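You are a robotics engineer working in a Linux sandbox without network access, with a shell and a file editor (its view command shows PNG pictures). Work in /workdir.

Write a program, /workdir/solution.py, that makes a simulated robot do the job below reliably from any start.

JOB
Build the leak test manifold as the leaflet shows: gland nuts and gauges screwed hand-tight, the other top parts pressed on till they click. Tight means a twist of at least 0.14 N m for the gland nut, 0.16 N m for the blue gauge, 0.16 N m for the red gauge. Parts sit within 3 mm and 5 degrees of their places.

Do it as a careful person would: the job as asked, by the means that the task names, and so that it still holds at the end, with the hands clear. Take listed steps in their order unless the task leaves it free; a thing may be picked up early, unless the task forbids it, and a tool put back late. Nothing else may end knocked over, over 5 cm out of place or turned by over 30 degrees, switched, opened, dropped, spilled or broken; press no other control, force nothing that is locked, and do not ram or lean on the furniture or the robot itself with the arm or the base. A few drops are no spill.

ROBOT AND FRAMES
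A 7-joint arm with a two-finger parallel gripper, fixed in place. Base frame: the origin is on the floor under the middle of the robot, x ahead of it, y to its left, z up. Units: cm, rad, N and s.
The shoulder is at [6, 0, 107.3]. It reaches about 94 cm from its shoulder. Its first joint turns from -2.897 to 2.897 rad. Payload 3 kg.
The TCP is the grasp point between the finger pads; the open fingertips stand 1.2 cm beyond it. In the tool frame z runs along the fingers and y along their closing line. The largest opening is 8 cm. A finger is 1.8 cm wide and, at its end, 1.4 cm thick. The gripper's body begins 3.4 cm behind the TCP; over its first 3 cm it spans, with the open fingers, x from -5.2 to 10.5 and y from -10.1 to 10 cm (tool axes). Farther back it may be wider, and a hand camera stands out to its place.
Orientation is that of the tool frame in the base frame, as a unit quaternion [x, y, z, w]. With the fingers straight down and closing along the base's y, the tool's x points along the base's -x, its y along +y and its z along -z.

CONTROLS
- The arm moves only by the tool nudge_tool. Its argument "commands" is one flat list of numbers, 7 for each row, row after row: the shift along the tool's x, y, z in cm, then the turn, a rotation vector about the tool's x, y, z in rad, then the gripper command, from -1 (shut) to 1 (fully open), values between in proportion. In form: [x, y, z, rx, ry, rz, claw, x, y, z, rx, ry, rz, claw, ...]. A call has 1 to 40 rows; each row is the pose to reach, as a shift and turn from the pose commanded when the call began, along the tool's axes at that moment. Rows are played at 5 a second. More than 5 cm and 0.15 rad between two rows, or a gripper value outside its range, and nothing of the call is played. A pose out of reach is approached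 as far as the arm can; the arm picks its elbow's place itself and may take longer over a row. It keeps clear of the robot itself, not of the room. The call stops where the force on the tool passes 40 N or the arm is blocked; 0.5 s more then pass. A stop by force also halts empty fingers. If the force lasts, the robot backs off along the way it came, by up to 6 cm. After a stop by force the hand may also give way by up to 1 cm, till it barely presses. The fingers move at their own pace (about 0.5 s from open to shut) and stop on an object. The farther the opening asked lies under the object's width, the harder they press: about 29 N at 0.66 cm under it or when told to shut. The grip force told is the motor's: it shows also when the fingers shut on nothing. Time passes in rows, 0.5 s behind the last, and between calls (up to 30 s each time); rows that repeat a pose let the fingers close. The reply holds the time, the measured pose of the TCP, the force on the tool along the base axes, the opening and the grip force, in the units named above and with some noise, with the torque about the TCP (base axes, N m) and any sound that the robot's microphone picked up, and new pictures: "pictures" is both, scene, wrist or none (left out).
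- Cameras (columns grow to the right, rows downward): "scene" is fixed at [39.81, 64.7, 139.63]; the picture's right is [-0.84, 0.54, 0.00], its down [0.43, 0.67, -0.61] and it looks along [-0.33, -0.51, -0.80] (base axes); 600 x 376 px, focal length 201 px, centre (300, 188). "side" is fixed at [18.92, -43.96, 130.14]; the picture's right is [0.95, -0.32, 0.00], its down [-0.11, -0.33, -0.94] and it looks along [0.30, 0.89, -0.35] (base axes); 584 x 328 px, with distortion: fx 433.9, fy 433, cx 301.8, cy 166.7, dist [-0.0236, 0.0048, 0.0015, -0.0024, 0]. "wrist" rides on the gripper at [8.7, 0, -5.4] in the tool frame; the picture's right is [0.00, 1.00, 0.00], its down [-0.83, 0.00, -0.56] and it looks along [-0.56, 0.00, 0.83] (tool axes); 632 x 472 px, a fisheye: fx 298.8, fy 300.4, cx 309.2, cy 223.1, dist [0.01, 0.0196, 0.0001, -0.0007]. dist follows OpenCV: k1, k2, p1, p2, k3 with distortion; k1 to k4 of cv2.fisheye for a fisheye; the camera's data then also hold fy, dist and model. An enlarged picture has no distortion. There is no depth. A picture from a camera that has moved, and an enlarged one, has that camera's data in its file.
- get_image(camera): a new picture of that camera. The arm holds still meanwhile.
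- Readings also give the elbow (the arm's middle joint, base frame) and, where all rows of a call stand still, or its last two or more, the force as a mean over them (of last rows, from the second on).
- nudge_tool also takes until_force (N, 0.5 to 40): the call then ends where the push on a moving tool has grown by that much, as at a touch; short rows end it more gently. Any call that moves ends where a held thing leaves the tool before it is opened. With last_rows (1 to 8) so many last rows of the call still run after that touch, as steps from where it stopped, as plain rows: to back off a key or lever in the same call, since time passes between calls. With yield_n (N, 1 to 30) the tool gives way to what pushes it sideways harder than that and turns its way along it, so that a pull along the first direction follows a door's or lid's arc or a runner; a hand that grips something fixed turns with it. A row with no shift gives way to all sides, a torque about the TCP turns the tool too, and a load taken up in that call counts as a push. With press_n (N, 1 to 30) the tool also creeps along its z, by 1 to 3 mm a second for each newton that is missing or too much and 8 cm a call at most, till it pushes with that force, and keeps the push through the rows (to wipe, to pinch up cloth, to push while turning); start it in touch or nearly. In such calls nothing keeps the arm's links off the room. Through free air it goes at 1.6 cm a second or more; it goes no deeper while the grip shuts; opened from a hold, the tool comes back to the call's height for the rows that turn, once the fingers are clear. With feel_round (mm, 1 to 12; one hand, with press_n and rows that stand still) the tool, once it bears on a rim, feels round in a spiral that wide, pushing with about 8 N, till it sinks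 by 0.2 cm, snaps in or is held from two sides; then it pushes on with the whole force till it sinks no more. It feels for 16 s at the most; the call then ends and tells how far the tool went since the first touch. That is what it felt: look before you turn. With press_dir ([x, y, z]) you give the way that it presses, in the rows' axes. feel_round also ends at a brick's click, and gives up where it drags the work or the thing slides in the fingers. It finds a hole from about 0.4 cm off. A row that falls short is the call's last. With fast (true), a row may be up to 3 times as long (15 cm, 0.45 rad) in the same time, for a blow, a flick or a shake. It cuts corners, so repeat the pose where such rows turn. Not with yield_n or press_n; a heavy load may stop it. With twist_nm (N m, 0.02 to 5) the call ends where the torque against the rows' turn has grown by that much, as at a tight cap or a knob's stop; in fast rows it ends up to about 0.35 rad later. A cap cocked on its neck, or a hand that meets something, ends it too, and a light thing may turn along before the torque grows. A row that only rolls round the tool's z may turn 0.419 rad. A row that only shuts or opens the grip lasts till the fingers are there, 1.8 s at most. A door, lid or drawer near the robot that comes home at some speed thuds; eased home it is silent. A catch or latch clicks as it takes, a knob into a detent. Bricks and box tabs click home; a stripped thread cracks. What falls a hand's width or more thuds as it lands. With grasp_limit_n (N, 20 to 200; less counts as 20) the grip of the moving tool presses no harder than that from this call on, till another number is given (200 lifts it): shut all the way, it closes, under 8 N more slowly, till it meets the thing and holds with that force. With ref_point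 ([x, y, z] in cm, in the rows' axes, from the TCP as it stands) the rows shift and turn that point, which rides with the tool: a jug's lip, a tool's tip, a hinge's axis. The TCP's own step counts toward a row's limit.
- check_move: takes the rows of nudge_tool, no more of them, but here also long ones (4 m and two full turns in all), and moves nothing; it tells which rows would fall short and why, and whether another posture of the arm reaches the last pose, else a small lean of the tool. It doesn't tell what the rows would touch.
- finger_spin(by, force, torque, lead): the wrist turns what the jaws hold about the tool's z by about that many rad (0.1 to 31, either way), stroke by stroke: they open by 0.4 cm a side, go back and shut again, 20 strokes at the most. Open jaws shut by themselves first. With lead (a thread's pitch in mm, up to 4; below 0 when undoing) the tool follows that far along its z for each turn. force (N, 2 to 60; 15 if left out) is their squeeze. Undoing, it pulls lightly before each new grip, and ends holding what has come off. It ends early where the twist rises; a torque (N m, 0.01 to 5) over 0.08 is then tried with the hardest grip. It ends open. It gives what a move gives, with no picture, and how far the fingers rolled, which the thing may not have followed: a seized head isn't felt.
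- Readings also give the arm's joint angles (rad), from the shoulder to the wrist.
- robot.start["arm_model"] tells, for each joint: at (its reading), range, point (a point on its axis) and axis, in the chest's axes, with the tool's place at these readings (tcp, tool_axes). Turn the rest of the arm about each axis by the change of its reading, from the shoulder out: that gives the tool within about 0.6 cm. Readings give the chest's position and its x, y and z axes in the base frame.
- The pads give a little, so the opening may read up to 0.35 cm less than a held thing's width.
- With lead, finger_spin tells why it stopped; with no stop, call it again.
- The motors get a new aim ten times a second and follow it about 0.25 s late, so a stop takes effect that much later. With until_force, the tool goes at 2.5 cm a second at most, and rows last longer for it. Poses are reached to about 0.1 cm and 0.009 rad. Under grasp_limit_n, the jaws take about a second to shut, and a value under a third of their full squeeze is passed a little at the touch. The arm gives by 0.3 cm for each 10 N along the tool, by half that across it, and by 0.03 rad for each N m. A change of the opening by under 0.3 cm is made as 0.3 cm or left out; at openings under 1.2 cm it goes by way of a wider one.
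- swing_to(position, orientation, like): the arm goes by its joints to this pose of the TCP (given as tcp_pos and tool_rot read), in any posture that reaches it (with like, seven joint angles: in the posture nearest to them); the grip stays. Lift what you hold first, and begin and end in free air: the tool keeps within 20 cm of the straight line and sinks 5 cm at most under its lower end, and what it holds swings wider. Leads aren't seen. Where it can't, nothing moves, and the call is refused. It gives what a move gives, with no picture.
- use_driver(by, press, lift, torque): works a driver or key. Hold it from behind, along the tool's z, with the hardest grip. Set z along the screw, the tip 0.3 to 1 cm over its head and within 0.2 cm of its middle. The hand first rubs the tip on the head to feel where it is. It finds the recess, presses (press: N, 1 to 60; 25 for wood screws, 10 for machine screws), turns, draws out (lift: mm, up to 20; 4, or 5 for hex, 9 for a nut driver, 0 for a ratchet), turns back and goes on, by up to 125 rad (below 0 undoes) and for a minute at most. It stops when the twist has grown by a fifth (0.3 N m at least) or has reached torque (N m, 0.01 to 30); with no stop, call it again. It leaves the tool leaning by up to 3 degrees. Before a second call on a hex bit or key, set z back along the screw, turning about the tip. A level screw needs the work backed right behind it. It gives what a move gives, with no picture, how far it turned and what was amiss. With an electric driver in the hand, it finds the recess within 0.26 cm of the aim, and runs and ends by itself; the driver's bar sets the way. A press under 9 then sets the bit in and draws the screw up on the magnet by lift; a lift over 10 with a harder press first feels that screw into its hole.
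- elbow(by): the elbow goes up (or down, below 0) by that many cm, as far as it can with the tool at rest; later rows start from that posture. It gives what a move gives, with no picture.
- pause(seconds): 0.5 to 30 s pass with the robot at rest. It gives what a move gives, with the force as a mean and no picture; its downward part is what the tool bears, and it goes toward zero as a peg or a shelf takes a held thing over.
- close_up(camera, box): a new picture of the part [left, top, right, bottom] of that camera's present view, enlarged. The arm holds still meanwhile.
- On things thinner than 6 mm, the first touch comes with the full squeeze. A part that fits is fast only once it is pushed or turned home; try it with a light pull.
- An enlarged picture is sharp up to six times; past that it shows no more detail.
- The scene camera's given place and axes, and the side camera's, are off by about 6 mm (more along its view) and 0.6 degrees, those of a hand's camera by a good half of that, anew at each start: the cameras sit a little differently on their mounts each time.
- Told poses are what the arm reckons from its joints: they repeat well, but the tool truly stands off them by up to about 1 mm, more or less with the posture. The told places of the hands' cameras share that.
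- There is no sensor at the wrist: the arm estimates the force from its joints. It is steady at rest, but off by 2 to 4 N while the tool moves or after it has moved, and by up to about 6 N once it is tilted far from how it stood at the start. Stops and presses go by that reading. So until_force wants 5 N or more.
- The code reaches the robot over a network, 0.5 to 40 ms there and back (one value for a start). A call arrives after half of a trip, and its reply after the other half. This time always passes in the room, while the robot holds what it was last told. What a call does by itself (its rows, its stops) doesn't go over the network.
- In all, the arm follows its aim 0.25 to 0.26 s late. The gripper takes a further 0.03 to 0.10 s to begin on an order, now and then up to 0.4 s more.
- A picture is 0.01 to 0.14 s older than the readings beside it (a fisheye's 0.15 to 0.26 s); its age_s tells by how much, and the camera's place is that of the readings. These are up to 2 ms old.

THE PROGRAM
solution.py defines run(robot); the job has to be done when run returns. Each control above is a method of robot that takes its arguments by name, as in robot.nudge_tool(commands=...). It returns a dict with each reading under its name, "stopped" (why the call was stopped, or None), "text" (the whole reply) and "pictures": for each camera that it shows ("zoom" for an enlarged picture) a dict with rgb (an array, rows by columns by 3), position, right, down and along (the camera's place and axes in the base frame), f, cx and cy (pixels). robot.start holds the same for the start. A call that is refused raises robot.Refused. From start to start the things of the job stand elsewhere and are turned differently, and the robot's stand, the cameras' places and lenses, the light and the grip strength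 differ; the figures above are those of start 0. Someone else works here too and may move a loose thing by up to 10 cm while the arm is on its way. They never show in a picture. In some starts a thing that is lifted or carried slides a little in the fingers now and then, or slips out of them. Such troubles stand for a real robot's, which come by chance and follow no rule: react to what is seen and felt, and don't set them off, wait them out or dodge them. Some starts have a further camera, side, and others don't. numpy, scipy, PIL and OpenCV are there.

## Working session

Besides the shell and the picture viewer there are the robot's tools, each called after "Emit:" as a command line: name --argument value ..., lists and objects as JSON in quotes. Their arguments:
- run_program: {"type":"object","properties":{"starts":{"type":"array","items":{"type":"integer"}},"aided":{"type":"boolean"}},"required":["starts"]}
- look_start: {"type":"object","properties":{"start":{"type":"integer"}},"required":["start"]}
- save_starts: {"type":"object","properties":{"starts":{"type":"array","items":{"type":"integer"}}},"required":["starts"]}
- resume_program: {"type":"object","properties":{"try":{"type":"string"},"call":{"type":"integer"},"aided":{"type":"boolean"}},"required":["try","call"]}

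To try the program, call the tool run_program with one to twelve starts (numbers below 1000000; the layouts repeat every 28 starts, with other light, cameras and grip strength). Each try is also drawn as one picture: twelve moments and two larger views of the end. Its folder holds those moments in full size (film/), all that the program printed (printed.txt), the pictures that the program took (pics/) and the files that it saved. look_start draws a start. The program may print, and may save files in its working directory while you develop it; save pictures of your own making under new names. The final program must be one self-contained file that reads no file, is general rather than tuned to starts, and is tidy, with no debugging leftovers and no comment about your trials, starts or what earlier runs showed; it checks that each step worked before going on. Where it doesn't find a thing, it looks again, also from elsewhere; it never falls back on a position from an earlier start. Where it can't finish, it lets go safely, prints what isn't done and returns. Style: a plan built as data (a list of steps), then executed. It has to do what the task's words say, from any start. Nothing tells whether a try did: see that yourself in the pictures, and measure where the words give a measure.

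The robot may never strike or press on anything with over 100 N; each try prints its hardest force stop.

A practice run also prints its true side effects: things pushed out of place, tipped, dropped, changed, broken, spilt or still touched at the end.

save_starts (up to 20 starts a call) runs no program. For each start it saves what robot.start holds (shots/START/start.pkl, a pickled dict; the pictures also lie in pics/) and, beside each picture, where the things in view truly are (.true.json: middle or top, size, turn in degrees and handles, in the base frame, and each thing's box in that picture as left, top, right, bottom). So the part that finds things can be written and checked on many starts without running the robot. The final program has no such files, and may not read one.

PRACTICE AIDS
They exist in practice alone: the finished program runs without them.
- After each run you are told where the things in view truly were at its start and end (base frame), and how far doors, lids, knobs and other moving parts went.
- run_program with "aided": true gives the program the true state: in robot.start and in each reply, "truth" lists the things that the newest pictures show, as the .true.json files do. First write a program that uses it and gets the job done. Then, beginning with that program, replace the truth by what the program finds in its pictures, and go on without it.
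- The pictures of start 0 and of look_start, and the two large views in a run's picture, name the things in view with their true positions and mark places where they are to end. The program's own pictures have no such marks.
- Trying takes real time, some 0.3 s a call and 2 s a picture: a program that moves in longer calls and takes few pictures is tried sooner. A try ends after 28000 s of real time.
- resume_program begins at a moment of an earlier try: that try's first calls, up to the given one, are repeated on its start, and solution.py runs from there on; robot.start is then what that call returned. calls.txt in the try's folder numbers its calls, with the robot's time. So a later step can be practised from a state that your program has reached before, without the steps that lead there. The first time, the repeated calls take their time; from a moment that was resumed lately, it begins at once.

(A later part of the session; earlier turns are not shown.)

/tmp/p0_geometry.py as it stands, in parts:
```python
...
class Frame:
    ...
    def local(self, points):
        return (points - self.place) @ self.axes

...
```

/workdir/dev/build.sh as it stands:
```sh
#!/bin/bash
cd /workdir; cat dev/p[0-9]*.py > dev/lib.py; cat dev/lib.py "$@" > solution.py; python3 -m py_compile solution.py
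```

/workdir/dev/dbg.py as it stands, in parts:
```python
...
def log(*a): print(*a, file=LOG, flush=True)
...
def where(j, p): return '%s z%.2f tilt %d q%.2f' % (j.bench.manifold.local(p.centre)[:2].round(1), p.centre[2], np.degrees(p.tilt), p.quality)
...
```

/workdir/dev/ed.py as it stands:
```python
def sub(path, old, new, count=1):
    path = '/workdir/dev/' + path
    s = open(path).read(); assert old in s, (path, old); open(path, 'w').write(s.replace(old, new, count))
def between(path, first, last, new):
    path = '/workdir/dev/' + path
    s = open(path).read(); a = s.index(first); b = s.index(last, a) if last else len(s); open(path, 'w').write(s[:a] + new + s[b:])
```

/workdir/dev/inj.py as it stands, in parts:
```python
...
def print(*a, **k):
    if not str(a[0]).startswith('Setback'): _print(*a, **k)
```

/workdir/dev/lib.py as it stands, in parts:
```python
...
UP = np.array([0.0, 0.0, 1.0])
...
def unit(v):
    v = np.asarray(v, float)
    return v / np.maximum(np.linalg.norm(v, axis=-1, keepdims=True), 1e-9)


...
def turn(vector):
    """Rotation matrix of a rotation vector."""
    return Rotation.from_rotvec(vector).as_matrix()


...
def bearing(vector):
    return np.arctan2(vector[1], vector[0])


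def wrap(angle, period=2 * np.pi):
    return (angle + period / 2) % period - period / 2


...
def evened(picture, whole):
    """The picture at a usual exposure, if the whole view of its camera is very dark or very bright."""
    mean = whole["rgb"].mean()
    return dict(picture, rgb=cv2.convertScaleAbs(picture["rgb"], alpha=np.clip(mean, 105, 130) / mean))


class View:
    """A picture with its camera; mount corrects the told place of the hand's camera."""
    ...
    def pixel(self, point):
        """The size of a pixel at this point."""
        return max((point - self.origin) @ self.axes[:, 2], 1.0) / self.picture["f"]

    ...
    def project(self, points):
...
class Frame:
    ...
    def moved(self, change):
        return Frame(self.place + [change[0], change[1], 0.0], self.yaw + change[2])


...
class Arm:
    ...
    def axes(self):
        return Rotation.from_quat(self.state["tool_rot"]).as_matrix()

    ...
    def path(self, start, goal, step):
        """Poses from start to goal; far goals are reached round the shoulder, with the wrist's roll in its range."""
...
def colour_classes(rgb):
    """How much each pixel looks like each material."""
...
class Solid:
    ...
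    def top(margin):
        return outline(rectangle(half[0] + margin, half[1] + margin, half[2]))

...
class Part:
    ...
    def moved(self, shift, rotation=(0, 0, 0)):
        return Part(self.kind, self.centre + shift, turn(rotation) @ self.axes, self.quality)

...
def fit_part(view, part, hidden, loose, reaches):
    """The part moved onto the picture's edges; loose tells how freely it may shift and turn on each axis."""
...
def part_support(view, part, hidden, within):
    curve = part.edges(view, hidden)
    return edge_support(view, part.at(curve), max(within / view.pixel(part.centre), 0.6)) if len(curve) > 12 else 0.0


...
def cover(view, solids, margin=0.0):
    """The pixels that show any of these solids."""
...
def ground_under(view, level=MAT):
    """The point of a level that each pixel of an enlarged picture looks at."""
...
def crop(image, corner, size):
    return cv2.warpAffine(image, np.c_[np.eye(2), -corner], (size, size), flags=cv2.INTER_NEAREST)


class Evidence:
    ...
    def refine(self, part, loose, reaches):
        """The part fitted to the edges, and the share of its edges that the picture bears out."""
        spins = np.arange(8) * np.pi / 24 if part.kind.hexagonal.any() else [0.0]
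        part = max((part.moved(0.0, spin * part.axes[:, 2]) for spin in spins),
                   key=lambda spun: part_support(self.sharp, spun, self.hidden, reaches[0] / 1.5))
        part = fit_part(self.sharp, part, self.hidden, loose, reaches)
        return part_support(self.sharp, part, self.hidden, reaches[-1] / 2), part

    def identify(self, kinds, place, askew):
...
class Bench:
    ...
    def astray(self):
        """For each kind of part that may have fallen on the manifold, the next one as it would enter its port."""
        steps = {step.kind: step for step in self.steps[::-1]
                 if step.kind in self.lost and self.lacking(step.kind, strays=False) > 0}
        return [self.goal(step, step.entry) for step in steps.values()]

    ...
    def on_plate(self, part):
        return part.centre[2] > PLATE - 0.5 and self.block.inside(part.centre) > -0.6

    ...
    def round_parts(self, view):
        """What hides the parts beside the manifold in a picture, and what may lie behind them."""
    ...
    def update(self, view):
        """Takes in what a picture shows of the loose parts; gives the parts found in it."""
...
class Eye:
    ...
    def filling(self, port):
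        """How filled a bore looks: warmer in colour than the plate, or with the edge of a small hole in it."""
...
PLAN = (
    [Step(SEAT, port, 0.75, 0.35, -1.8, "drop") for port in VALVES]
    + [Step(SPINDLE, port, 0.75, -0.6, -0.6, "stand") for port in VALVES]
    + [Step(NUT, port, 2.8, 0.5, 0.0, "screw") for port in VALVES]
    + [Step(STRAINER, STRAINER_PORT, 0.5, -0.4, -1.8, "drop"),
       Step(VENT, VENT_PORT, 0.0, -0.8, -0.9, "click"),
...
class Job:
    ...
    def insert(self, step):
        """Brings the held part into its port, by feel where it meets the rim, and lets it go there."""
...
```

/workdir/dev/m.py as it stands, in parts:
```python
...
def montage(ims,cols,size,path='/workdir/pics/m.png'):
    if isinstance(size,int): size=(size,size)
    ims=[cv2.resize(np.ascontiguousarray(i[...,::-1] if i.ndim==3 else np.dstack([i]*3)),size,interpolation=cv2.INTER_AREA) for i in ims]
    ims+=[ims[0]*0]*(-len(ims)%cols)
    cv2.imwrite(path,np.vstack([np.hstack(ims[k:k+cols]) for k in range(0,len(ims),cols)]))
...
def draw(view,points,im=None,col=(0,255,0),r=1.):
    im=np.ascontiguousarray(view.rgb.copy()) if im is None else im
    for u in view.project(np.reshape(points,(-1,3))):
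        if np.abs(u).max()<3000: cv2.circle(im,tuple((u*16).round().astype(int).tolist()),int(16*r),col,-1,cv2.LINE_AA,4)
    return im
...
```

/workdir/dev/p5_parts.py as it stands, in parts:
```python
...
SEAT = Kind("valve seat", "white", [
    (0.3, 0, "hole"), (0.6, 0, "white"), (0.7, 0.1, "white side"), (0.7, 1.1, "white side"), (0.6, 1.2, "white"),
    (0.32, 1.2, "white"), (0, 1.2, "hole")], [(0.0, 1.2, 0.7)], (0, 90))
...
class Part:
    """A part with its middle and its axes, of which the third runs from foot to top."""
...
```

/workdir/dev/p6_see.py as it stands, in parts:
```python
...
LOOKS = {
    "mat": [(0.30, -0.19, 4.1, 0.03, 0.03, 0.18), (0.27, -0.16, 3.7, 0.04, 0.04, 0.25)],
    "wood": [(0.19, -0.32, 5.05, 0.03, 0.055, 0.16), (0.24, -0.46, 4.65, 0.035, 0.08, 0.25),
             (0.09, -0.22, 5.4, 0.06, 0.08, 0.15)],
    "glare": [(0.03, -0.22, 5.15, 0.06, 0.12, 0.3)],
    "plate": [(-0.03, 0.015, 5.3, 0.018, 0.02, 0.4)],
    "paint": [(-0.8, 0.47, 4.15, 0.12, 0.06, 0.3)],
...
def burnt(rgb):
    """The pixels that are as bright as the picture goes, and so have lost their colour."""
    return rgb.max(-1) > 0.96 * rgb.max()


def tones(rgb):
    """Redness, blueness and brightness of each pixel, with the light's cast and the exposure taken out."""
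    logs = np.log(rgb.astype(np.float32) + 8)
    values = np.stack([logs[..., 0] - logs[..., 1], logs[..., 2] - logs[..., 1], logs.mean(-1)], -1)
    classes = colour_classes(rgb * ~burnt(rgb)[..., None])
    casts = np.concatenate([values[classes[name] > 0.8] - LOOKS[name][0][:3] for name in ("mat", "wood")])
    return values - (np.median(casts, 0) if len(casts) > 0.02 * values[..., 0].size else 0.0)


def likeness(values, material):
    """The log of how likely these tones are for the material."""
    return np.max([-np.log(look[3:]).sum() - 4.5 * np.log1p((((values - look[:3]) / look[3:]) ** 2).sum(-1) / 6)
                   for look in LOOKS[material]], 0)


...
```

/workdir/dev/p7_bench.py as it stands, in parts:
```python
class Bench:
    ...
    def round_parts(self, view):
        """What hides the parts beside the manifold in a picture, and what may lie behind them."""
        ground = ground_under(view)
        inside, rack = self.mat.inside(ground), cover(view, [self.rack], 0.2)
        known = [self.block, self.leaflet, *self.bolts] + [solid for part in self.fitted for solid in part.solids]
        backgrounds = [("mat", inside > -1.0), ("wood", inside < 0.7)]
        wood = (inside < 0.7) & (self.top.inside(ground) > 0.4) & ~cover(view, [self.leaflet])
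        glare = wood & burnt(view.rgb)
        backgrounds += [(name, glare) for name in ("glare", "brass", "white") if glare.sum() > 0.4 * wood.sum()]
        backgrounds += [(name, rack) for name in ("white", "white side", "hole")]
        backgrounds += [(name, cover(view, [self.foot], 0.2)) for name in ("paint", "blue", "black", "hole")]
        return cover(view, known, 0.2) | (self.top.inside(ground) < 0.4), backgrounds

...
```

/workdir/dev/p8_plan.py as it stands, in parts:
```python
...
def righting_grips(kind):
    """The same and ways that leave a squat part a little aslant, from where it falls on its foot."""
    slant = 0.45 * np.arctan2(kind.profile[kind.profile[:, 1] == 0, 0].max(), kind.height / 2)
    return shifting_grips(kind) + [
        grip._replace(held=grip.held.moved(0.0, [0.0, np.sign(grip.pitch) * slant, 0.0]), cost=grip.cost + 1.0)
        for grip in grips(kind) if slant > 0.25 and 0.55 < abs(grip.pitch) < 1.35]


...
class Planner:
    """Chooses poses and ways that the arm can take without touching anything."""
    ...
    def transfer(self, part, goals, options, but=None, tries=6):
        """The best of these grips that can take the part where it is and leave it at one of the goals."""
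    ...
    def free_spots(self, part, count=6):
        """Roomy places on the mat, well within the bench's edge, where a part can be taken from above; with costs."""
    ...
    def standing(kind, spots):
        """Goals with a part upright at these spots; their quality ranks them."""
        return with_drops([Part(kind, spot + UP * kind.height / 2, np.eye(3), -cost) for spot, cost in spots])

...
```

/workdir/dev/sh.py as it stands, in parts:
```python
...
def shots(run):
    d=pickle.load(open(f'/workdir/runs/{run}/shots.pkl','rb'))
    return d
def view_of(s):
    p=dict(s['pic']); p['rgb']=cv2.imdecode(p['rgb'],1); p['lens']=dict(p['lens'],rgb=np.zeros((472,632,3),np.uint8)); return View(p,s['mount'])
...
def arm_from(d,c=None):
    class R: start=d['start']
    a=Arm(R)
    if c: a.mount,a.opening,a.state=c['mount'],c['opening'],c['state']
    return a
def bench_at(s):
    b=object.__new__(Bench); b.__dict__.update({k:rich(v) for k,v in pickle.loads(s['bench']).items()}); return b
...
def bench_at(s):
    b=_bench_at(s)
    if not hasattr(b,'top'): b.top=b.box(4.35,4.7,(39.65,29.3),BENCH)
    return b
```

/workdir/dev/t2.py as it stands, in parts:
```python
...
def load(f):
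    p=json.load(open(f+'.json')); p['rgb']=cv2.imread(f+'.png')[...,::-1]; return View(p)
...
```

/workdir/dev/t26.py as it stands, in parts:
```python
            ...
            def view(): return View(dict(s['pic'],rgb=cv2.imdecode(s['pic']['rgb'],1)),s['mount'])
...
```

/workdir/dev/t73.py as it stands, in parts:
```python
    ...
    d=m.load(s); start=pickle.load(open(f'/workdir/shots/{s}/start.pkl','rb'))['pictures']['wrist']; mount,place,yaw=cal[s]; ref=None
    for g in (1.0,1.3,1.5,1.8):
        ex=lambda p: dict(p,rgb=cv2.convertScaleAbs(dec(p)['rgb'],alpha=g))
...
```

```bash
cd /workdir/dev && python - <<'EOF'
from ed import *
between('p6_see.py','def tones(rgb):','def likeness','''def tones(rgb):
    """Redness, blueness and brightness of each pixel; the light's cast and the exposure are taken out unless burnt."""
    logs, glare = np.log(rgb.astype(np.float32) + 8), burnt(rgb)[..., None]
    values = np.stack([logs[..., 0] - logs[..., 1], logs[..., 2] - logs[..., 1], logs.mean(-1)], -1)
    classes = colour_classes(rgb * ~glare)
    casts = np.concatenate([values[classes[name] > 0.8] - LOOKS[name][0][:3] for name in ("mat", "wood")])
    cast = np.median(casts, 0) if len(casts) > 0.02 * glare.size else 0.0
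    return values - np.where(glare, (logs.max() - np.log(263)) * UP, cast)


''')
sub('t73.py','(1.0,1.3,1.5,1.8)','(1.0,1.15,1.3,1.5)')
EOF
./build.sh dev/dbg.py; export OMP_NUM_THREADS=1; (timeout 550 python t73.py 0 5 9 > /tmp/a.txt 2>&1 & timeout 550 python t73.py 11 14 18 > /tmp/b.txt 2>&1; wait); cat /tmp/a.txt /tmp/b.txt | sed 's/man 0.0[01] //;s/mat 0.[01] //;s/rack 0.[01] //;s/leaflet 0.[0-3] //;s/top .*\] //' | cut -c1-200
python - <<'EOF'
from sh import *
import glob,os
out=[]
for r in sorted(glob.glob('/workdir/runs/0[34]?_start*/shots.pkl')+glob.glob('/workdir/runs/02[6-9]_start*/shots.pkl')):
    d=pickle.load(open(r,'rb')); v=[]
    if len(d['shots'])<30: continue
    for s in d['shots'][:6]:
        im=view_of(s).rgb[::4,::4]; c=colour_classes(im)['mat']>.8; v.append(np.median(im[c][:,0]))
    out.append((int(np.median(v)),int(d['start']['pictures']['wrist']['rgb'].mean()),r.split('start')[1].split('/')[0]))
print(' '.join('%d/%d:%s'%o for o in sorted(out)))
EOF
```

```text
0 1.0 mean 100 fit 0.42 19 
0 1.15 mean 115 fit 0.40 19 
0 1.3 mean 129 fit 0.41 19 
0 1.5 mean 147 fit 0.35 19 
5 1.0 mean 99 fit 0.48 19 
5 1.15 mean 114 fit 0.45 19 
5 1.3 mean 129 fit 0.44 19 
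5 1.5 mean 145 fit 0.40 19 
9 1.0 mean 114 fit 0.68 19 
9 1.15 mean 131 fit 0.63 19 
9 1.3 mean 145 fit 0.53 19 
9 1.5 mean 160 fit 0.45 19 
11 1.0 mean 106 fit 0.61 20 
11 1.15 mean 122 fit 0.55 18 nut-1
11 1.3 mean 137 fit 0.47 18 nut-1
11 1.5 mean 153 fit 0.41 19 nut-1
14 1.0 mean 93 fit 0.42 19 
14 1.15 mean 107 fit 0.39 19 
14 1.3 mean 120 fit 0.37 19 
14 1.5 mean 137 fit 0.33 19 
18 1.0 mean 123 fit 0.45 19 gaug-1
18 1.15 mean 140 fit 0.35 19 gaug-1
18 1.3 mean 155 fit 0.29 19 gaug-1
18 1.5 mean 172 fit 0.26 19 gaug-1
44/58:2031 63/107:15 65/84:47 66/116:24 68/113:2034 71/106:11 72/111:2030 73/113:58 73/114:27 75/93:14 75/113:26 77/106:8 77/112:48 77/123:39 78/106:13 80/102:19 80/115:22 81/103:2032 82/113:2033 82/115:2025 82/115:7 82/121:20 83/115:64 84/99:5 84/99:5 84/113:12 84/113:12 84/117:17 85/101:2067 85/110:79 85/114:9 87/117:36 88/99:34 88/111:2024 88/123:18 89/106:25 89/117:56 89/129:10 90/113:57 90/118:21 90/129:10 91/119:60 94/101:31 95/111:23 96/114:62 96/150:59 98/117:16
```

```bash
cd /workdir/dev; cp p7_bench.py /tmp/p7_glare.py; cp p6_see.py /tmp/p6_glare.py; python - <<'EOF'
from ed import *
between('p7_bench.py','        wood = (inside < 0.7)','        backgrounds += [(name, rack)','')
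sub('p6_see.py','    "glare": [(0.03, -0.22, 5.15, 0.06, 0.12, 0.3)],\n','')
sub('t73.py','(1.0,1.15,1.3,1.5)','(1.3,1.5,1.8)')
EOF
./build.sh dev/dbg.py; export OMP_NUM_THREADS=1; (timeout 550 python t73.py 0 5 9 > /tmp/a.txt 2>&1 & timeout 550 python t73.py 11 14 18 > /tmp/b.txt 2>&1; wait); cat /tmp/a.txt /tmp/b.txt | sed 's/man 0.0[01] //;s/mat 0.[01] //;s/rack 0.[01] //;s/leaflet 0.[0-3] //;s/top .*\] //' | cut -c1-200; cat t65.py | cut -c1-260; grep -l "filling" t*.py
```

```text
0 1.3 mean 129 fit 0.41 20 
0 1.5 mean 147 fit 0.35 32 
0 1.8 mean 170 fit 0.32 leaflet 17.1 37 gaug-1
5 1.3 mean 129 fit 0.44 23 
5 1.5 mean 145 fit 0.40 22 seat-2 ring-1
5 1.8 mean 166 fit 0.30 35 seat-2 ring-1 coup-1
9 1.3 mean 145 fit 0.53 22 seat-1 spin-1 nut-1 stra-1
9 1.5 mean 160 fit 0.45 28 seat+2 spin-1 nut-1 stra-1 coup-1
9 1.8 mean 175 fit 0.40 leaflet 4.4 47 seat+12 nut+1
11 1.3 mean 137 fit 0.47 19 
11 1.5 mean 153 fit 0.41 23 stra-1
11 1.8 mean 172 fit 0.34 43 seat+1 stra-1
14 1.3 mean 120 fit 0.37 21 
14 1.5 mean 137 fit 0.33 23 seat-1 nut-1
14 1.8 mean 161 fit 0.29 38 seat-1 spin-1 nut-2
18 1.3 mean 155 fit 0.29 20 spin-1 gaug-1
18 1.5 mean 172 fit 0.26 29 ring-1 gaug-1
18 1.8 mean 190 fit 0.12 man 4.64 mat 0.4 rack 0.9 leaflet 2.4 32 seat+4 spin-1 ring-1 gaug-1 hand-1 hand-1
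from sh import *
for r in ('029_start27','029_start31'):
    d=shots(r); out=[]
    for i,s in enumerate(d['shots']):
        if s['step']!=11 or not s['bench']: continue
        b=bench_at(s)
        if not b.astray(): continue
        v=view_of(s); f=b.update(v)
        out+=[(i,b.manifold.local(p.centre).round(1).tolist(),int(np.degrees(p.tilt)),round(float(p.quality),2)) for p in f if p.kind is RING]
    print(r,out)
```

```bash
cd /workdir/dev && python - <<'EOF'
from ed import *
between('p7_bench.py','    def round_parts(self, view):','    def round_strays','''    def round_parts(self, view):
        """What hides the parts beside the manifold in a picture, and what may lie behind them."""
        ground = ground_under(view)
        inside, rack = self.mat.inside(ground), cover(view, [self.rack], 0.2)
        known = [self.block, self.leaflet, *self.bolts] + [solid for part in self.fitted for solid in part.solids]
        hidden = cover(view, known, 0.2) | (self.top.inside(ground) < 0.4)
        backgrounds = [("mat", inside > -1.0), ("wood", inside < 0.7)]
        backgrounds += [(name, rack) for name in ("white", "white side", "hole")]
        backgrounds += [(name, cover(view, [self.foot], 0.2)) for name in ("paint", "blue", "black", "hole")]
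        # In a bright picture the wood burns out, first to the colour of brass and then to white.
        wood = (inside < 0.7) & ~hidden
        glare = wood & burnt(view.rgb)
        share = glare.sum() / max(wood.sum(), 1)
        return hidden, backgrounds + [(name, glare) for name, least in (("brass", 0.2), ("white", 0.7)) if share > least]

''')
EOF
./build.sh dev/dbg.py; awk 'length>120' lib.py; export OMP_NUM_THREADS=1; (timeout 550 python t73.py 0 5 9 > /tmp/a.txt 2>&1 & timeout 550 python t73.py 11 14 18 > /tmp/b.txt 2>&1; wait); cat /tmp/a.txt /tmp/b.txt | sed 's/man 0.0[01] //;s/mat 0.[01] //;s/rack 0.[01] //;s/leaflet 0.[0-3] //;s/top .*\] //;s/mean.*fit//' | cut -c1-200 | tr '\n' '|'
```

```text
        return hidden, backgrounds + [(name, glare) for name, least in (("brass", 0.2), ("white", 0.7)) if share > least]
0 1.3  0.41 19 |0 1.5  0.35 19 |0 1.8  0.32 leaflet 17.1 24 gaug-1|5 1.3  0.44 19 |5 1.5  0.40 19 |5 1.8  0.30 19 |9 1.3  0.53 19 |9 1.5  0.45 19 |9 1.8  0.40 leaflet 4.4 36 |11 1.3  0.47 18 nut-1|11 1.5  0.41 19 nut-1|11 1.8  0.34 18 nut-1|14 1.3  0.37 19 |14 1.5  0.33 19 |14 1.8  0.29 19 |18 1.3  0.29 19 gaug-1|18 1.5  0.26 19 gaug-1|18 1.8  0.12 man 4.64 mat 0.4 rack 0.9 leaflet 2.4 35 seat+4 ring-1 gaug-1 hand-1 hand-1|
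```

```bash
cd /workdir/dev && python - <<'EOF'
from ed import *
sub('p7_bench.py','''        share = glare.sum() / max(wood.sum(), 1)
        return hidden, backgrounds + [(name, glare) for name, least in (("brass", 0.2), ("white", 0.7)) if share > least]
''','''        share = glare.sum() / max(wood.sum(), 1)
        backgrounds += [(name, glare) for name, least in (("brass", 0.2), ("white", 0.7)) if share > least]
        return hidden, backgrounds
''')
EOF
./build.sh dev/dbg.py; mkdir -p /tmp/oldlib && cat old9/p[0-9]*.py > /tmp/oldlib/lib.py; cat > t75.py <<'EOF'
import sys
if sys.argv[1]=='old': sys.path.insert(0,'/tmp/oldlib'); import lib
from sh import *
import lib,glob,types
print(lib.__file__)
out={}
for r in sorted(glob.glob('/workdir/runs/0[34]0_start*/shots.pkl')+glob.glob('/workdir/runs/02[7-9]_start*/shots.pkl'))[::-1]:
    d=pickle.load(open(r,'rb')); name=r.split('/')[-2]; whole=d['start']['pictures']['wrist']
    for k,s in enumerate(d['shots']):
        if not s['bench']: continue
        b=bench_at(s); fill='filling' in s['by']
        if not (fill or (b.astray() and k%3==0) or (name>'03' and 'inspect' in s['by'] and k%2==0)): continue
        v=view_of(s)
        if sys.argv[1]!='old': v=View(evened(v.picture,whole),v.mount)
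        if fill:
            e=object.__new__(Eye); e.bench=b; e.zoom=lambda *a,**k: v
            out[name,k]=('fill',s['step'],float(e.filling(PLAN[s['step']].port)))
        else: out[name,k]=('see',s['step'],[(p.kind.name,p.centre,p.tilt,float(p.quality),bool(b.on_plate(p))) for p in b.update(v)])
    pickle.dump(out,open(f'/workdir/dev/reg_{sys.argv[1]}.pkl','wb'))
print('done',len(out))
EOF
export OMP_NUM_THREADS=1; (python t75.py old > /tmp/a.txt 2>&1 & python t75.py new > /tmp/b.txt 2>&1; wait); tail -3 /tmp/a.txt /tmp/b.txt
```

```text
tail: option used in invalid context -- 3
```

```bash
cd /workdir/dev && tail -n 3 /tmp/a.txt; tail -n 3 /tmp/b.txt; cat > t76.py <<'EOF'
import pickle,numpy as np
o,n=(pickle.load(open(f'reg_{x}.pkl','rb')) for x in ('old','new'))
for lo,hi,name in ((0,3,'seat'),(9,10,'strainer')):
    f=sorted((o[k][2],n[k][2]) for k in o if k in n and o[k][0]=='fill' and lo<=o[k][1]<hi); f=np.array(f)
    th=.075 if name=='seat' else .3
    print(name,len(f),'empty',f[f[:,0]<th].round(3).tolist(),'filled lowest old',np.sort(f[f[:,0]>th,0])[:6].round(3),'new',np.sort(f[f[:,0]>th,1])[:6].round(3))
def match(p,L): return next((q for q in L if q[0]==p[0] and np.linalg.norm(q[1]-p[1])<.6 and abs(q[2]-p[2])<.4),None)
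dq,dp,lost,new=[],[],[],[]; weak=[0,0]
for k in o:
    if k not in n or o[k][0]!='see': continue
    for p in o[k][2]:
        q=match(p,n[k][2])
        if q: dq.append(q[3]-p[3]); dp.append(np.linalg.norm(q[1]-p[1]))
        elif p[3]>.3: lost.append((k,p[0],int(np.degrees(p[2])),round(p[3],2),'plate'*p[4]))
        else: weak[0]+=1
    for p in n[k][2]:
        if not match(p,o[k][2]):
            if p[3]>.3: new.append((k,p[0],int(np.degrees(p[2])),round(p[3],2),'plate'*p[4]))
            else: weak[1]+=1
print(len(dq),np.percentile(dq,[0,1,50,99,100]).round(3),np.percentile(dp,[50,95,99,100]).round(3),'weak only old/new',weak)
print('only old',len(lost),*lost[:24]); print('only new',len(new),*new[:24])
EOF
python t76.py | sed "s/[(',]//g;s/_start/:/g"
```

```text
/tmp/oldlib/lib.py
done 571
/workdir/dev/lib.py
done 571
seat 118 empty [[-0.001 -0.001] [0.037 0.038] [0.049 0.03]] filled lowest old [0.101 0.121 0.131 0.131 0.133 0.137] new [0.121 0.128 0.131 0.134 0.134 0.137]
strainer 36 empty [] filled lowest old [0.539 0.55  0.561 0.563 0.564 0.565] new [0.539 0.55  0.563 0.564 0.565 0.566]
557 [-0.158 -0.043  0.     0.088  0.441] [0.    0.006 0.042 0.17 ] weak only old/new [1 2]
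only old 2 040:2034 14) valve seat 90 0.58 ) 030:79 68) blue gauge 30 0.34 plate)
only new 4 040:2034 14) valve seat 5 0.54 ) 029:36 18) valve spindle 31 0.3 plate) 028:21 60) sight ring 4 0.31 plate) 028:19 30) valve seat 89 0.31 plate)
```

```bash
cd /workdir; awk '/^== 0 /{f=1} /^== 3 /{f=0} f' runs/040_start2067/log.txt | grep -v "#" | sed 's/valve seat //;s/ None$//' | cut -c1-110 | head -60; echo; awk '/^== 14 /{f=1} /^== 15 /{f=0} f' runs/040_start2024/log.txt | grep -A14 -m1 "insert" | cut -c1-170
```

```text
== 0 call 20 clock 28.0 real 102
  inspect [-27.5  -1.5] z84.80 tilt 0 q0.65 moved 0.4  
  pick pitch 40 lean 39 cost 3.3 w 1.40 held [-0.55  0.    0.9 ] 
  set_down
  inspect [ -9.  -14.5] z84.80 tilt 0 q0.69 moved 0.1  
  pick pitch 0 lean 0 cost 2.2 w 1.40 held [0.  0.  1.1] 
  insert
  filling 0.166
== 1 call 63 clock 113.8 real 167
  inspect [ 17.5 -10. ] z84.80 tilt 0 q0.70 moved 0.2  
  pick pitch 0 lean 0 cost 1.9 w 1.40 held [0.  0.  1.1] 
  insert
  filling 0.155
== 2 call 85 clock 147.4 real 193
  inspect [0.2 8.6] z84.80 tilt 0 q0.61 moved 0.1  
  shove
  inspect [2.5 8.1] z84.90 tilt 89 q0.65 moved 2.8 was tilt 0 
  pick pitch 100 lean 10 cost 12.1 w 1.40 held [-0.37  0.    0.9 ] rough
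  set_down
  inspect [ -9. -15.] z84.91 tilt 88 q0.51 moved 0.5  
  pick pitch 90 lean 1 cost 8.9 w 1.40 held [-0.15  0.    0.8 ] 
  set_down
  inspect [ -8.8 -14.6] z84.91 tilt 91 q0.55 moved 0.1  
  pick pitch 65 lean 26 cost 6.4 w 1.40 held [0.07 0.   0.99] rough
  set_down
  inspect [ -9.  -14.8] z84.90 tilt 89 q0.48 moved 0.4 was tilt 0 
  pick pitch 90 lean 0 cost 7.7 w 1.40 held [-0.15  0.    0.65] 
  set_down
  inspect [-20.9 -13.5] z84.90 tilt 92 q0.55 moved 0.1  
  pick pitch -90 lean 2 cost 8.3 w 1.40 held [-0.15  0.    0.65] 
  set_down
  inspect [ -9.  -14.5] z84.91 tilt 90 q0.55 moved 0.1  
  pick pitch -90 lean 0 cost 7.9 w 1.40 held [0.25 0.   0.65] 
  set_down
  inspect [ -9.  -14.5] z84.90 tilt 90 q0.72 moved 0.1  
  pick pitch 90 lean 0 cost 8.8 w 1.40 held [-0.25  0.    0.8 ] 
  set_down
  !! no way to take the valve seat
  recover
  inspect [-21.2 -13.6] z84.90 tilt 89 q0.50 moved 0.2  
  pick pitch 90 lean 0 cost 8.0 w 1.40 held [-0.15  0.    0.65] 
  set_down
  inspect [-20.8 -13.5] z84.90 tilt 89 q0.72 moved 0.2  
  pick pitch 90 lean 0 cost 8.0 w 1.40 held [-0.15  0.    0.65] 
  set_down
  inspect [-20.9 -13.5] z84.90 tilt 90 q0.73 moved 0.0  
  pick pitch -90 lean 0 cost 8.2 w 1.40 held [0.15 0.   0.65] 
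  set_down
  inspect [ -9.2 -14.4] z84.91 tilt 91 q0.61 moved 0.2  
  pick pitch 90 lean 1 cost 9.0 w 1.40 held [0.25 0.   0.8 ] 
  set_down
  inspect [-20.8 -13.5] z84.90 tilt 89 q0.72 moved 0.2  
  pick pitch 90 lean 0 cost 8.0 w 1.40 held [-0.15  0.    0.65] 
  set_down
  inspect [-20.9 -13.5] z84.91 tilt 90 q0.70 moved 0.1  
  pick pitch 65 lean 25 cost 6.4 w 1.40 held [0.07 0.   0.99] rough
  set_down
  inspect [ -9.1 -14.6] z84.80 tilt 0 q0.68 moved 0.3  
  pick pitch 0 lean 0 cost 1.9 w 1.40 held [0.  0.  1.1] 
  insert

  insert
     #562 nudge until_f=10.0 [62.38, 53.35, 93.74] F [1.9, 0.1, 1.7] w 2.24  
     #566 nudge until_f=7.0 [62.45, 53.32, 93.08] F [-3.4, 0.0, 2.1] w 2.27 row 9: TOUCH 
     #567 nudge press_n=8 press_d=[-0.  0.  1.] feel_ro=3.5 [62.18, 53.5, 92.97] F [1.9, -10.3, 7.9] w 2.27  {'the tool went ': [-0.25, 0.19, -0.1]}
     #568 nudge until_f=7.0 [62.19, 53.52, 93.03] F [1.3, -0.3, 4.9] w 2.27 row 4: TOUCH 
     #569 nudge press_n=8 press_d=[ 0.   -0.01  1.  ] feel_ro=3.5 [62.19, 53.21, 93.04] F [-0.2, 1.2, 2.6] w 2.24 row 3: it sank and bears again, or is held from two side
     #570 nudge until_f=7.0 [62.21, 53.3, 93.02] F [-0.3, 1.3, 1.5] w 2.24 row 6: TOUCH 
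     #571 nudge press_n=12 press_d=[ 0.   -0.02  1.  ] feel_ro=3.5 [62.32, 53.37, 93.0] F [1.6, -0.1, 2.9] w 2.27 row 3: it sank and bears again, or is held from two side
     #572 nudge until_f=7.0 [62.33, 53.38, 93.0] F [1.1, 0.0, 2.1] w 2.27 row 4: TOUCH 
     #573 nudge press_n=16 press_d=[-0. -0.  1.] feel_ro=3.5 [62.3, 53.16, 93.01] F [-1.2, -1.2, 6.3] w 2.27 row 3: it sank and bears again, or is held from two sides {'t
     #574 nudge until_f=7.0 [62.29, 53.17, 93.02] F [-0.2, -0.5, 3.7] w 2.27 row 4: TOUCH 
  !! the blue coupler doesn't go in
  recover
     #575 nudge until_f=14.0 [62.32, 53.14, 94.01] F [-0.2, 0.2, -1.2] w 2.27  
  put_aside
```

```bash
cd /workdir/dev && sed -n 1,62p p8_plan.py && sed -n '/    def placing/,/    def hemmed_in/p' p8_plan.py
```

```text
PAD = 0.25
# The turns about a part's axis at which the hand may take it: when it stands, and when it lies.
SPINS = np.array([turn(UP * k * np.pi / 15) for k in range(30)])
ROLLS = np.array([turn(UP * np.radians(half + angle)) for half in (0, 180)
                  for angle in (-60, -45, -33, -23, -16, -10, -5, 0, 5, 10, 16, 23, 33, 45, 60)])
Grip = namedtuple("Grip", "met held width opening pitch cost")
Transfer = namedtuple("Transfer", "grip position axes goals cost")


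@lru_cache
def grips(kind):
    """The ways to take a kind of part across its axis; pitch 0 is from the top.

    Each has the part in the tool frame, as the fingers meet it and as they hold it.
    """
    found = []
    for pitch in np.radians(np.arange(-180, 180, 5)):
        axes = hand_down(0.0, pitch)
        for low, high, radius in kind.waists:
            line = UP * (np.linspace(low, high, 40)[:, None] - kind.height / 2)
            for height in np.arange(high + 0.35, low - 0.4, -0.1 if high - low < 1.3 else -0.25):
                for aside in (0.0, 0.2, 0.4, 0.55, 0.7) if abs(np.sin(pitch)) > 0.3 else (0.0,):
                    tcp = np.array([aside * np.sign(pitch), 0.0, height - kind.height / 2]) - PAD * axes[:, 2]
                    depths = 0.9 - np.abs((line - tcp) @ axes - PAD * UP).max(1)
                    length = np.mean(depths > 0) * (high - low)
                    held = Part(kind, np.zeros(3), np.eye(3)).in_tool(tcp, axes)
                    if length > 0.55 and depths.max() > 0.28 and (
                            radius > kind.radius - 0.1 or gap_to(held.solids, fingers(2 * radius + 0.3)).min() > 0.1):
                        off_middle = abs(height - 0.65 * kind.height)
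                        cost = max(1.3 - length, 0) + max(0.7 - depths.max(), 0) + 0.1 * off_middle + 0.5 * abs(pitch)
                        found.append(Grip(held, held, 2 * radius, 2 * radius + PLAY, pitch, cost))
    return found


@lru_cache
def shifting_grips(kind):
    """The same and rougher ways, which serve to shift a part: off its middle, askew and end to end."""
    found = list(grips(kind))
    for grip in grips(kind):
        if abs(grip.pitch) < 0.01:
            found += [grip._replace(met=held, held=held, cost=grip.cost + 1.0)
                      for held in (grip.held.moved([aside, 0.0, 0.0]) for aside in (-0.3, 0.3))]
        elif abs(abs(grip.pitch) - np.pi / 2) < 0.3 and abs(grip.held.centre[0]) < 0.4:
            found += [grip._replace(met=grip.held.carried(np.zeros(3), turn(skew * UP)), cost=grip.cost + 2 * abs(skew),
                                    opening=min(grip.opening + 3.5 * abs(skew), 8.0))
                      for skew in (-0.52, -0.26, 0.26, 0.52)]
        elif 0.9 < grip.pitch < 1.1 and kind is SPINDLE:
            found += [grip._replace(met=grip.held.carried(PAD * (UP - tip[:, 2]), tip), cost=grip.cost + 0.5)
                      for tip in (turn([0.0, -0.08, 0.0]), turn([0.0, -0.16, 0.0]))]
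    for depth, aside, way, skew in product((0.25, 0.4, 0.55, 0.7), (-0.4, 0.0, 0.4), (-1, 1), 0.13 * np.arange(-2, 3)):
        held = Part(kind, [aside, 0.0, depth], turn([way * np.pi / 2, 0.0, 0.0]) @ turn(np.pi / 2 * UP))
        found.append(Grip(held.moved(0.0, skew * UP), held, kind.height, kind.height + PLAY + 2 * abs(skew), np.pi / 2,
                          1.8 + depth + abs(aside) + 3 * abs(skew)))
    return found


@lru_cache
def righting_grips(kind):
    """The same and ways that leave a squat part a little aslant, from where it falls on its foot."""
    slant = 0.45 * np.arctan2(kind.profile[kind.profile[:, 1] == 0, 0].max(), kind.height / 2)
    def placing(self, held, goals, opening, solids, like, slack=0.0):
        """Cost and pose of the tool that best puts the held part at one of the goals, turned much like these axes."""
        positions, axes = (values[0] for values in self.tool_poses([held], goals))
        costs = self.stance(positions + slack * UP, axes, opening) + 0.15 * turn_size(axes, like)
        costs -= np.repeat([goal.quality for goal in goals], len(SPINS))
        for cost, k in self.clear_poses(positions + slack * UP, axes, opening, solids, costs):
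            return cost, positions[k], axes[k]
        return None

    def transfer(self, part, goals, options, but=None, tries=6):
        """The best of these grips that can take the part where it is and leave it at one of the goals."""
        solids, openings = self.bench.things(but or part), np.array([[grip.opening] for grip in options])
        positions, axes = self.tool_poses([grip.met for grip in options], [part])
        costs = self.stance(positions, axes, openings) + 3 * np.abs(axes[..., 2, 1])
        if part.kind is NUT:
            closing = axes[..., 1] @ part.axes
            costs += 1.5 * np.abs(wrap(np.arctan2(closing[..., 1], closing[..., 0]), np.pi / 3))
        later = self.stance(*self.tool_poses([grip.held for grip in options], goals[:4]), openings)
        later = (later - np.repeat([goal.quality for goal in goals[:4]], len(SPINS))).min(1)
        costs += (later + [grip.cost for grip in options])[:, None]
        moves, tried = [], set()
        for cost, index in self.clear_poses(positions.reshape(-1, 3), axes.reshape(-1, 3, 3),
                                            np.repeat(openings, len(SPINS)), solids, costs.ravel()):
            k, spin = divmod(index, len(SPINS))
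            if k not in tried:
                tried.add(k)
                place = self.placing(options[k].held, goals, options[k].width + PLAY, solids, axes[k, spin])
                if place:
                    moves.append(Transfer(options[k], positions[k, spin], axes[k, spin], goals,
                                          cost - later[k] + place[0]))
            if len(moves) == tries or len(tried) > 6 * tries:
                break
        return min(moves, key=lambda move: move.cost, default=None)

    def fitting(self, part, goal):
        """A transfer straight to the goal, with the part held from the top, or nearly so if the goal is far off."""
        far = self.arm.posture(np.r_[goal.centre[:2], PLATE + 9], hand_down(0.0))["stretch"] < 0.6
        options = [grip for grip in grips(part.kind) if abs(grip.pitch) < (0.4 if far else 0.01)]
        return self.transfer(part, [goal], options)

    def regrasping(self, part):
        """A transfer that stands the part up at a free spot, or else leaves it where that is easier to do."""
        kind, spots = part.kind, self.free_spots(part)
        if not spots:
            return None
        standing = self.standing(kind, spots)
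        move = self.transfer(part, standing, righting_grips(kind))
        if move and move.cost < 5.0:
            return move
        if part.tilt > 1.0:
            turning = [grip for grip in righting_grips(kind) if 0.55 < abs(grip.pitch) < 1.35]
            onward = [(self.transfer(goal, standing, turning, part, 1), goal) for goal in self.resting(kind, spots)]
            lying = [Part(kind, goal.centre, goal.axes, -then.cost) for then, goal in onward
                     if then and (move is None or then.cost < move.cost - 2.0)]
            move = lying and self.transfer(part, with_drops(lying), shifting_grips(kind)) or move
        if move is None and part.tilt > 0.3 and np.linalg.norm(spots[0][0] - part.centre) > 6.0:
            move = self.transfer(part, with_drops(self.resting(kind, spots, part.tilt)), shifting_grips(kind))
        return move

    def hemmed_in(self, part, goal, fitted):
```

```bash
cd /workdir/dev && sed -n 62,85p p8_plan.py && sed -n '/    def free_spots/,/    def tool_poses/p' p8_plan.py | head -60 && cat > t77.py <<'EOF'
from sh import *
d=shots('040_start2067'); a=arm_from(d)
for k,s in enumerate(d['shots']):
    if s['step']!=2 or 'inspect' not in s['by']: continue
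    b=bench_at(s); f=[p for p in b.update(view_of(s)) if p.kind is SEAT]
    if not f or f[0].tilt<1: continue
    part=f[0]; P=Planner(a,b); spots=P.free_spots(part); st=P.standing(SEAT,spots)
    mv=P.transfer(part,st,righting_grips(SEAT)); flip=Part(SEAT,part.centre,part.axes@turn([np.pi,0,0]))
    mf=P.transfer(flip,st,righting_grips(SEAT),part)
    out=unit((part.centre-a.shoulder)*[1,1,0])
    print(k,b.manifold.local(part.centre)[:2].round(),'axis vs outward %d'%np.degrees(wrap(bearing(part.axes[:,2])-bearing(out))),'cost',mv and round(mv.cost,1),'flipped',mf and round(mf.cost,1))
EOF
python t77.py; grep -n "^SEAT\|^class Kind" -A3 p5_parts.py | head -20
```

```text
    slant = 0.45 * np.arctan2(kind.profile[kind.profile[:, 1] == 0, 0].max(), kind.height / 2)
    return shifting_grips(kind) + [
        grip._replace(held=grip.held.moved(0.0, [0.0, np.sign(grip.pitch) * slant, 0.0]), cost=grip.cost + 1.0)
        for grip in grips(kind) if slant > 0.25 and 0.55 < abs(grip.pitch) < 1.35]


def with_drops(goals):
    """These goals, and less good ones over them from which the part falls the last bit."""
    return [Part(goal.kind, goal.centre + drop * UP, goal.axes, goal.quality - fine)
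            for goal in goals for drop, fine in ((0.0, 0.0), (0.35, 2.0), (0.7, 3.0), (1.1, 4.0))]


class Planner:
    """Chooses poses and ways that the arm can take without touching anything."""

    def __init__(self, arm, bench):
        self.arm, self.bench, self.shunned = arm, bench, []

    def effort(self, positions, axes):
        """The arm's strain at these poses; those like one that it has failed to get to cost more."""
        return self.arm.strain(positions, axes) + sum(
            4.0 * (np.linalg.norm(positions - position, axis=1) < 8.0) * (turn_size(axes, turned) < 0.3)
            for position, turned in self.shunned)

    def free_spots(self, part, count=6):
        """Roomy places on the mat, well within the bench's edge, where a part can be taken from above; with costs."""
        bench = self.bench
        grid = ground_grid(bench.mat.centre, 34.0, 1.0, MAT + 0.7).reshape(-1, 3)
        grid = grid[bench.mat.inside(grid) > part.kind.size + 1.0]
        room = gap_to(bench.things(but=part), grid, 9.0) - part.kind.radius
        walls, edge = gap_to([bench.block, bench.leaflet], grid + 3 * UP, 12.0), bench.top.inside(grid)
        strain = np.min([self.arm.strain(grid + 2 * UP, hand_down(yaw)) for yaw in (0, 2, 4)], 0)
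        costs = np.maximum(5.0 - room, 0) ** 2 / 4 + (12.0 - walls) / 10 + np.maximum(14.0 - edge, 0) ** 2 / 30
        costs += 3 * strain + 0.01 * np.linalg.norm(grid - part.centre, axis=1)
        costs[(room < 1.5) | (edge < 4.5)] = np.inf
        spots = []
        while len(spots) < count and np.isfinite(costs.min()):
            spots.append((grid[costs.argmin()] - 0.7 * UP, costs.min()))
            costs[np.linalg.norm(grid - spots[-1][0], axis=1) < 6.0] = np.inf
        return spots

    @staticmethod
    def standing(kind, spots):
        """Goals with a part upright at these spots; their quality ranks them."""
        return with_drops([Part(kind, spot + UP * kind.height / 2, np.eye(3), -cost) for spot, cost in spots])

    @staticmethod
    def resting(kind, spots, tilt=np.pi / 2):
        """Goals with a part lying at about this tilt at the best of these spots."""
        tilt = kind.tilts[np.abs(kind.tilts - tilt).argmin()]
        return [Part(kind, spot + UP * kind.rest_height(tilt), turn(yaw * UP) @ turn([0.0, tilt, 0.0]), -cost)
                for spot, cost in spots[:3] for yaw in np.arange(8) * np.pi / 4]

    def behind(self, part, way):
        """The best few poses from which the shut fingers can push a part this way."""
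        skin, yaw = part.skin(), bearing(way)
        leans = [np.zeros(3)] + [lean * heading(k * np.pi / 6) for lean in (0.15, 0.3, 0.4, 0.55, 0.7, 0.85, 1.0)
                                 for k in range(12)]
        axes = np.array(3 * [turn(lean) @ hand_down(yaw + k * np.pi / 6) for lean in leans for k in range(12)])
        low, high = max(skin[:, 2].min(), MAT), skin[:, 2].max()
        levels = np.repeat(np.linspace(low + 0.2, low + 0.7 * (high - low), 3), len(axes) // 3)
        tips = placed(fingers(0.0), np.zeros((len(axes), 3)), axes)
        lifts = levels - tips[..., 2].min(1)
        backs = (tips @ way).max(1, where=tips[..., 2] + lifts[:, None] < high + 0.5, initial=0.0)
        starts = part.centre - way * (backs + ((part.centre - skin) @ way).max() + 0.4)[:, None]
        starts[:, 2] = lifts
        costs = self.stance(starts, axes, 0.0) + 2 * (levels - low)
        clear = self.clear_poses(starts, axes, 0.0, self.bench.things(), costs)
        return [(starts[k], axes[k]) for _, k in islice(clear, 20)]

    def shoving(self, part):
        """Where the shut fingers start, how they are turned and how they go to push a part to a better place."""
        bench, firm, skin = self.bench, self.bench.firm(), part.skin()
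        spots = np.array([spot for spot, _ in self.free_spots(part)] or [bench.at(0, -12)])

        def badness(shift):
            place = part.centre + shift
            return (0.3 * np.linalg.norm(spots - place, axis=1).min() - gap_to(bench.things(part), place, 6.0)
                    + max(np.linalg.norm(place - self.arm.shoulder) - 80.0, 0.0) + 0.1 * np.linalg.norm(shift))

        starts = lru_cache(lambda k: self.behind(part, heading(k * np.pi / 12)))
        pushes = [(k, length * heading(k * np.pi / 12)) for length in (3.0, 5.0, 8.0) for k in range(24)]
        for k, shift in sorted(pushes, key=lambda push: badness(push[1])):
            steps = np.linspace(0.1, 1.0, 10)[:, None] * shift
16 [2. 8.] axis vs outward 4 cost None flipped None
17 [2. 8.] axis vs outward 93 cost None flipped None
18 [2. 8.] axis vs outward 5 cost None flipped None
19 [ -9. -15.] axis vs outward 51 cost None flipped None
20 [ -9. -15.] axis vs outward 141 cost 5.8 flipped 8.8
21 [ -9. -15.] axis vs outward -124 cost None flipped None
22 [ -9. -15.] axis vs outward 150 cost 6.3 flipped 11.1
23 [ -9. -15.] axis vs outward -167 cost 6.3 flipped None
24 [ -9. -15.] axis vs outward 100 cost 6.4 flipped 10.9
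25 [ -9. -15.] axis vs outward -79 cost 10.6 flipped 5.1
26 [-21. -13.] axis vs outward 134 cost 6.4 flipped None
27 [-21. -14.] axis vs outward -44 cost None flipped 6.4
28 [-21. -13.] axis vs outward 39 cost None flipped 5.2
29 [ -9. -14.] axis vs outward -125 cost None flipped None
30 [ -9. -14.] axis vs outward 53 cost None flipped None
31 [ -9. -14.] axis vs outward -33 cost 11.2 flipped 5.2
32 [ -9. -15.] axis vs outward 9 cost None flipped 6.3
33 [ -9. -14.] axis vs outward -85 cost 10.4 flipped 7.6
34 [ -9. -15.] axis vs outward -125 cost None flipped None
35 [-21. -14.] axis vs outward -42 cost None flipped 6.4
36 [-21. -14.] axis vs outward 46 cost None flipped 6.4
37 [-21. -14.] axis vs outward -50 cost None flipped 6.4
38 [-21. -13.] axis vs outward -44 cost None flipped 6.4
39 [-21. -14.] axis vs outward -45 cost None flipped 6.4
40 [-21. -13.] axis vs outward 47 cost None flipped 6.3
41 [-21. -13.] axis vs outward 47 cost None flipped 6.3
42 [ -9. -14.] axis vs outward -120 cost None flipped 10.9
43 [ -9. -14.] axis vs outward -37 cost 11.4 flipped 5.4
44 [ -9. -14.] axis vs outward -128 cost None flipped None
45 [-21. -13.] axis vs outward 136 cost 6.4 flipped None
46 [-21. -13.] axis vs outward -136 cost 6.4 flipped None
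47 [-21. -14.] axis vs outward -41 cost None flipped 6.4
48 [-21. -13.] axis vs outward -134 cost 6.4 flipped None
3:class Kind:
4-    """A part's shape: its outline from the middle of its foot to the middle of its top.
5-
6-    Each entry is (radius, height, material of the piece that ends there); hexagonal pieces have "hex" added.
--
58:SEAT = Kind("valve seat", "white", [
59-    (0.3, 0, "hole"), (0.6, 0, "white"), (0.7, 0.1, "white side"), (0.7, 1.1, "white side"), (0.6, 1.2, "white"),
60-    (0.32, 1.2, "white"), (0, 1.2, "hole")], [(0.0, 1.2, 0.7)], (0, 90))
61-SPINDLE = Kind("valve spindle", "steel", [
```

```bash
cd /workdir/dev; rm -f ../pics/m.png; cat > t78.py <<'EOF'
from sh import *
d=shots('040_start2067'); ims=[]
for k in (13,16,17,18,19,20,21,22,23,24,25,26,27,28,29,30,31,32,33,34,35,36,37,38):
    s=d['shots'][k]; b=bench_at(s); v=view_of(s); f=[p for p in b.update(v) if p.kind is SEAT]
    if not f: continue
    p=f[0]; h=int(1.3/v.pixel(p.centre)); im=draw(v,p.centre+np.outer([-1.15,-1.05,1.05,1.15],p.axes[:,2]),r=2.5)
    ims.append(crop(im,np.round(v.project(p.centre))-h,2*h))
montage(ims,8,157)
EOF
python t78.py
```

```text
(no output)
```

View /workdir/pics/m.png

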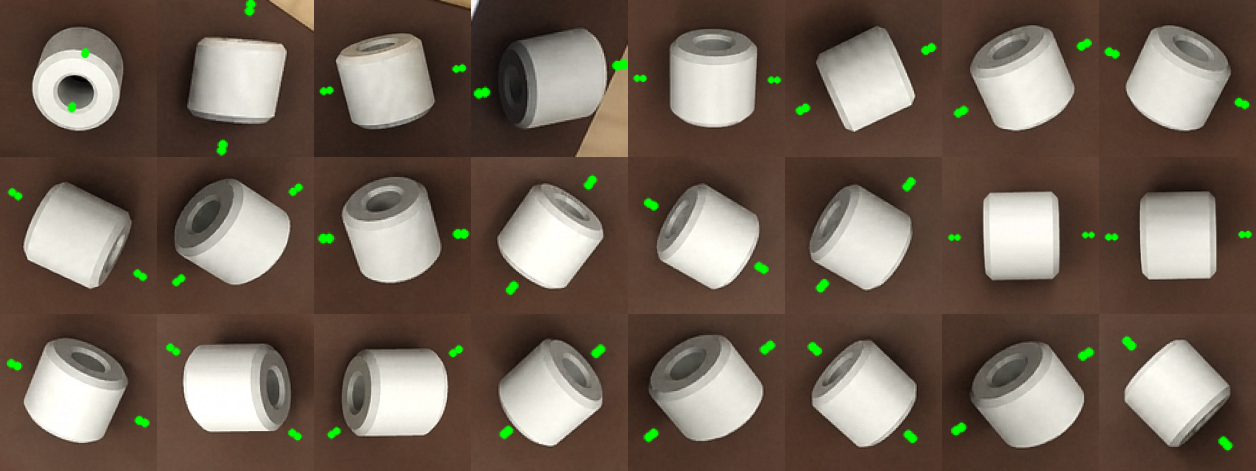

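```bash
cd /workdir/dev && grep -n "def moved" -A4 p5_parts.py && python - <<'EOF'
from ed import *
sub('p6_see.py','''        part = fit_part(self.sharp, part, self.hidden, loose, reaches)
        return part_support(self.sharp, part, self.hidden, reaches[-1] / 2), part
''','''        # A lying seat is as long as it is wide, so that its colours don't tell which way it points.
        yaws = np.arange(8) * np.pi / 8 if part.kind is SEAT and part.tilt > 1.0 else [0.0]
        fits = [fit_part(self.sharp, part.moved(0.0, yaw * UP), self.hidden, loose, reaches) for yaw in yaws]
        supports = [part_support(self.sharp, fit, self.hidden, reaches[-1] / 2) for fit in fits]
        return max(supports), fits[np.argmax(supports)]
''')
sub('p8_plan.py','''        standing = self.standing(kind, spots)
        move = self.transfer(part, standing, righting_grips(kind))
''','''        standing, flips = self.standing(kind, spots), (0.0, np.pi) if kind is SEAT else (0.0,)
        moves = [self.transfer(part.moved(0.0, flip * part.axes[:, 0]), standing, righting_grips(kind), part)
                 for flip in flips]
        move = min(filter(None, moves), key=lambda move: move.cost, default=None)
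''')
EOF
./build.sh dev/dbg.py; awk 'length>120' lib.py; rm -f ../pics/m.png; python t78.py
```

```text
96:    def moved(self, shift, rotation=(0, 0, 0)):
97-        return Part(self.kind, self.centre + shift, turn(rotation) @ self.axes, self.quality)
98-
99-    def carried(self, position, axes):
100-        """A part given in the tool frame, with the tool at this pose."""
```

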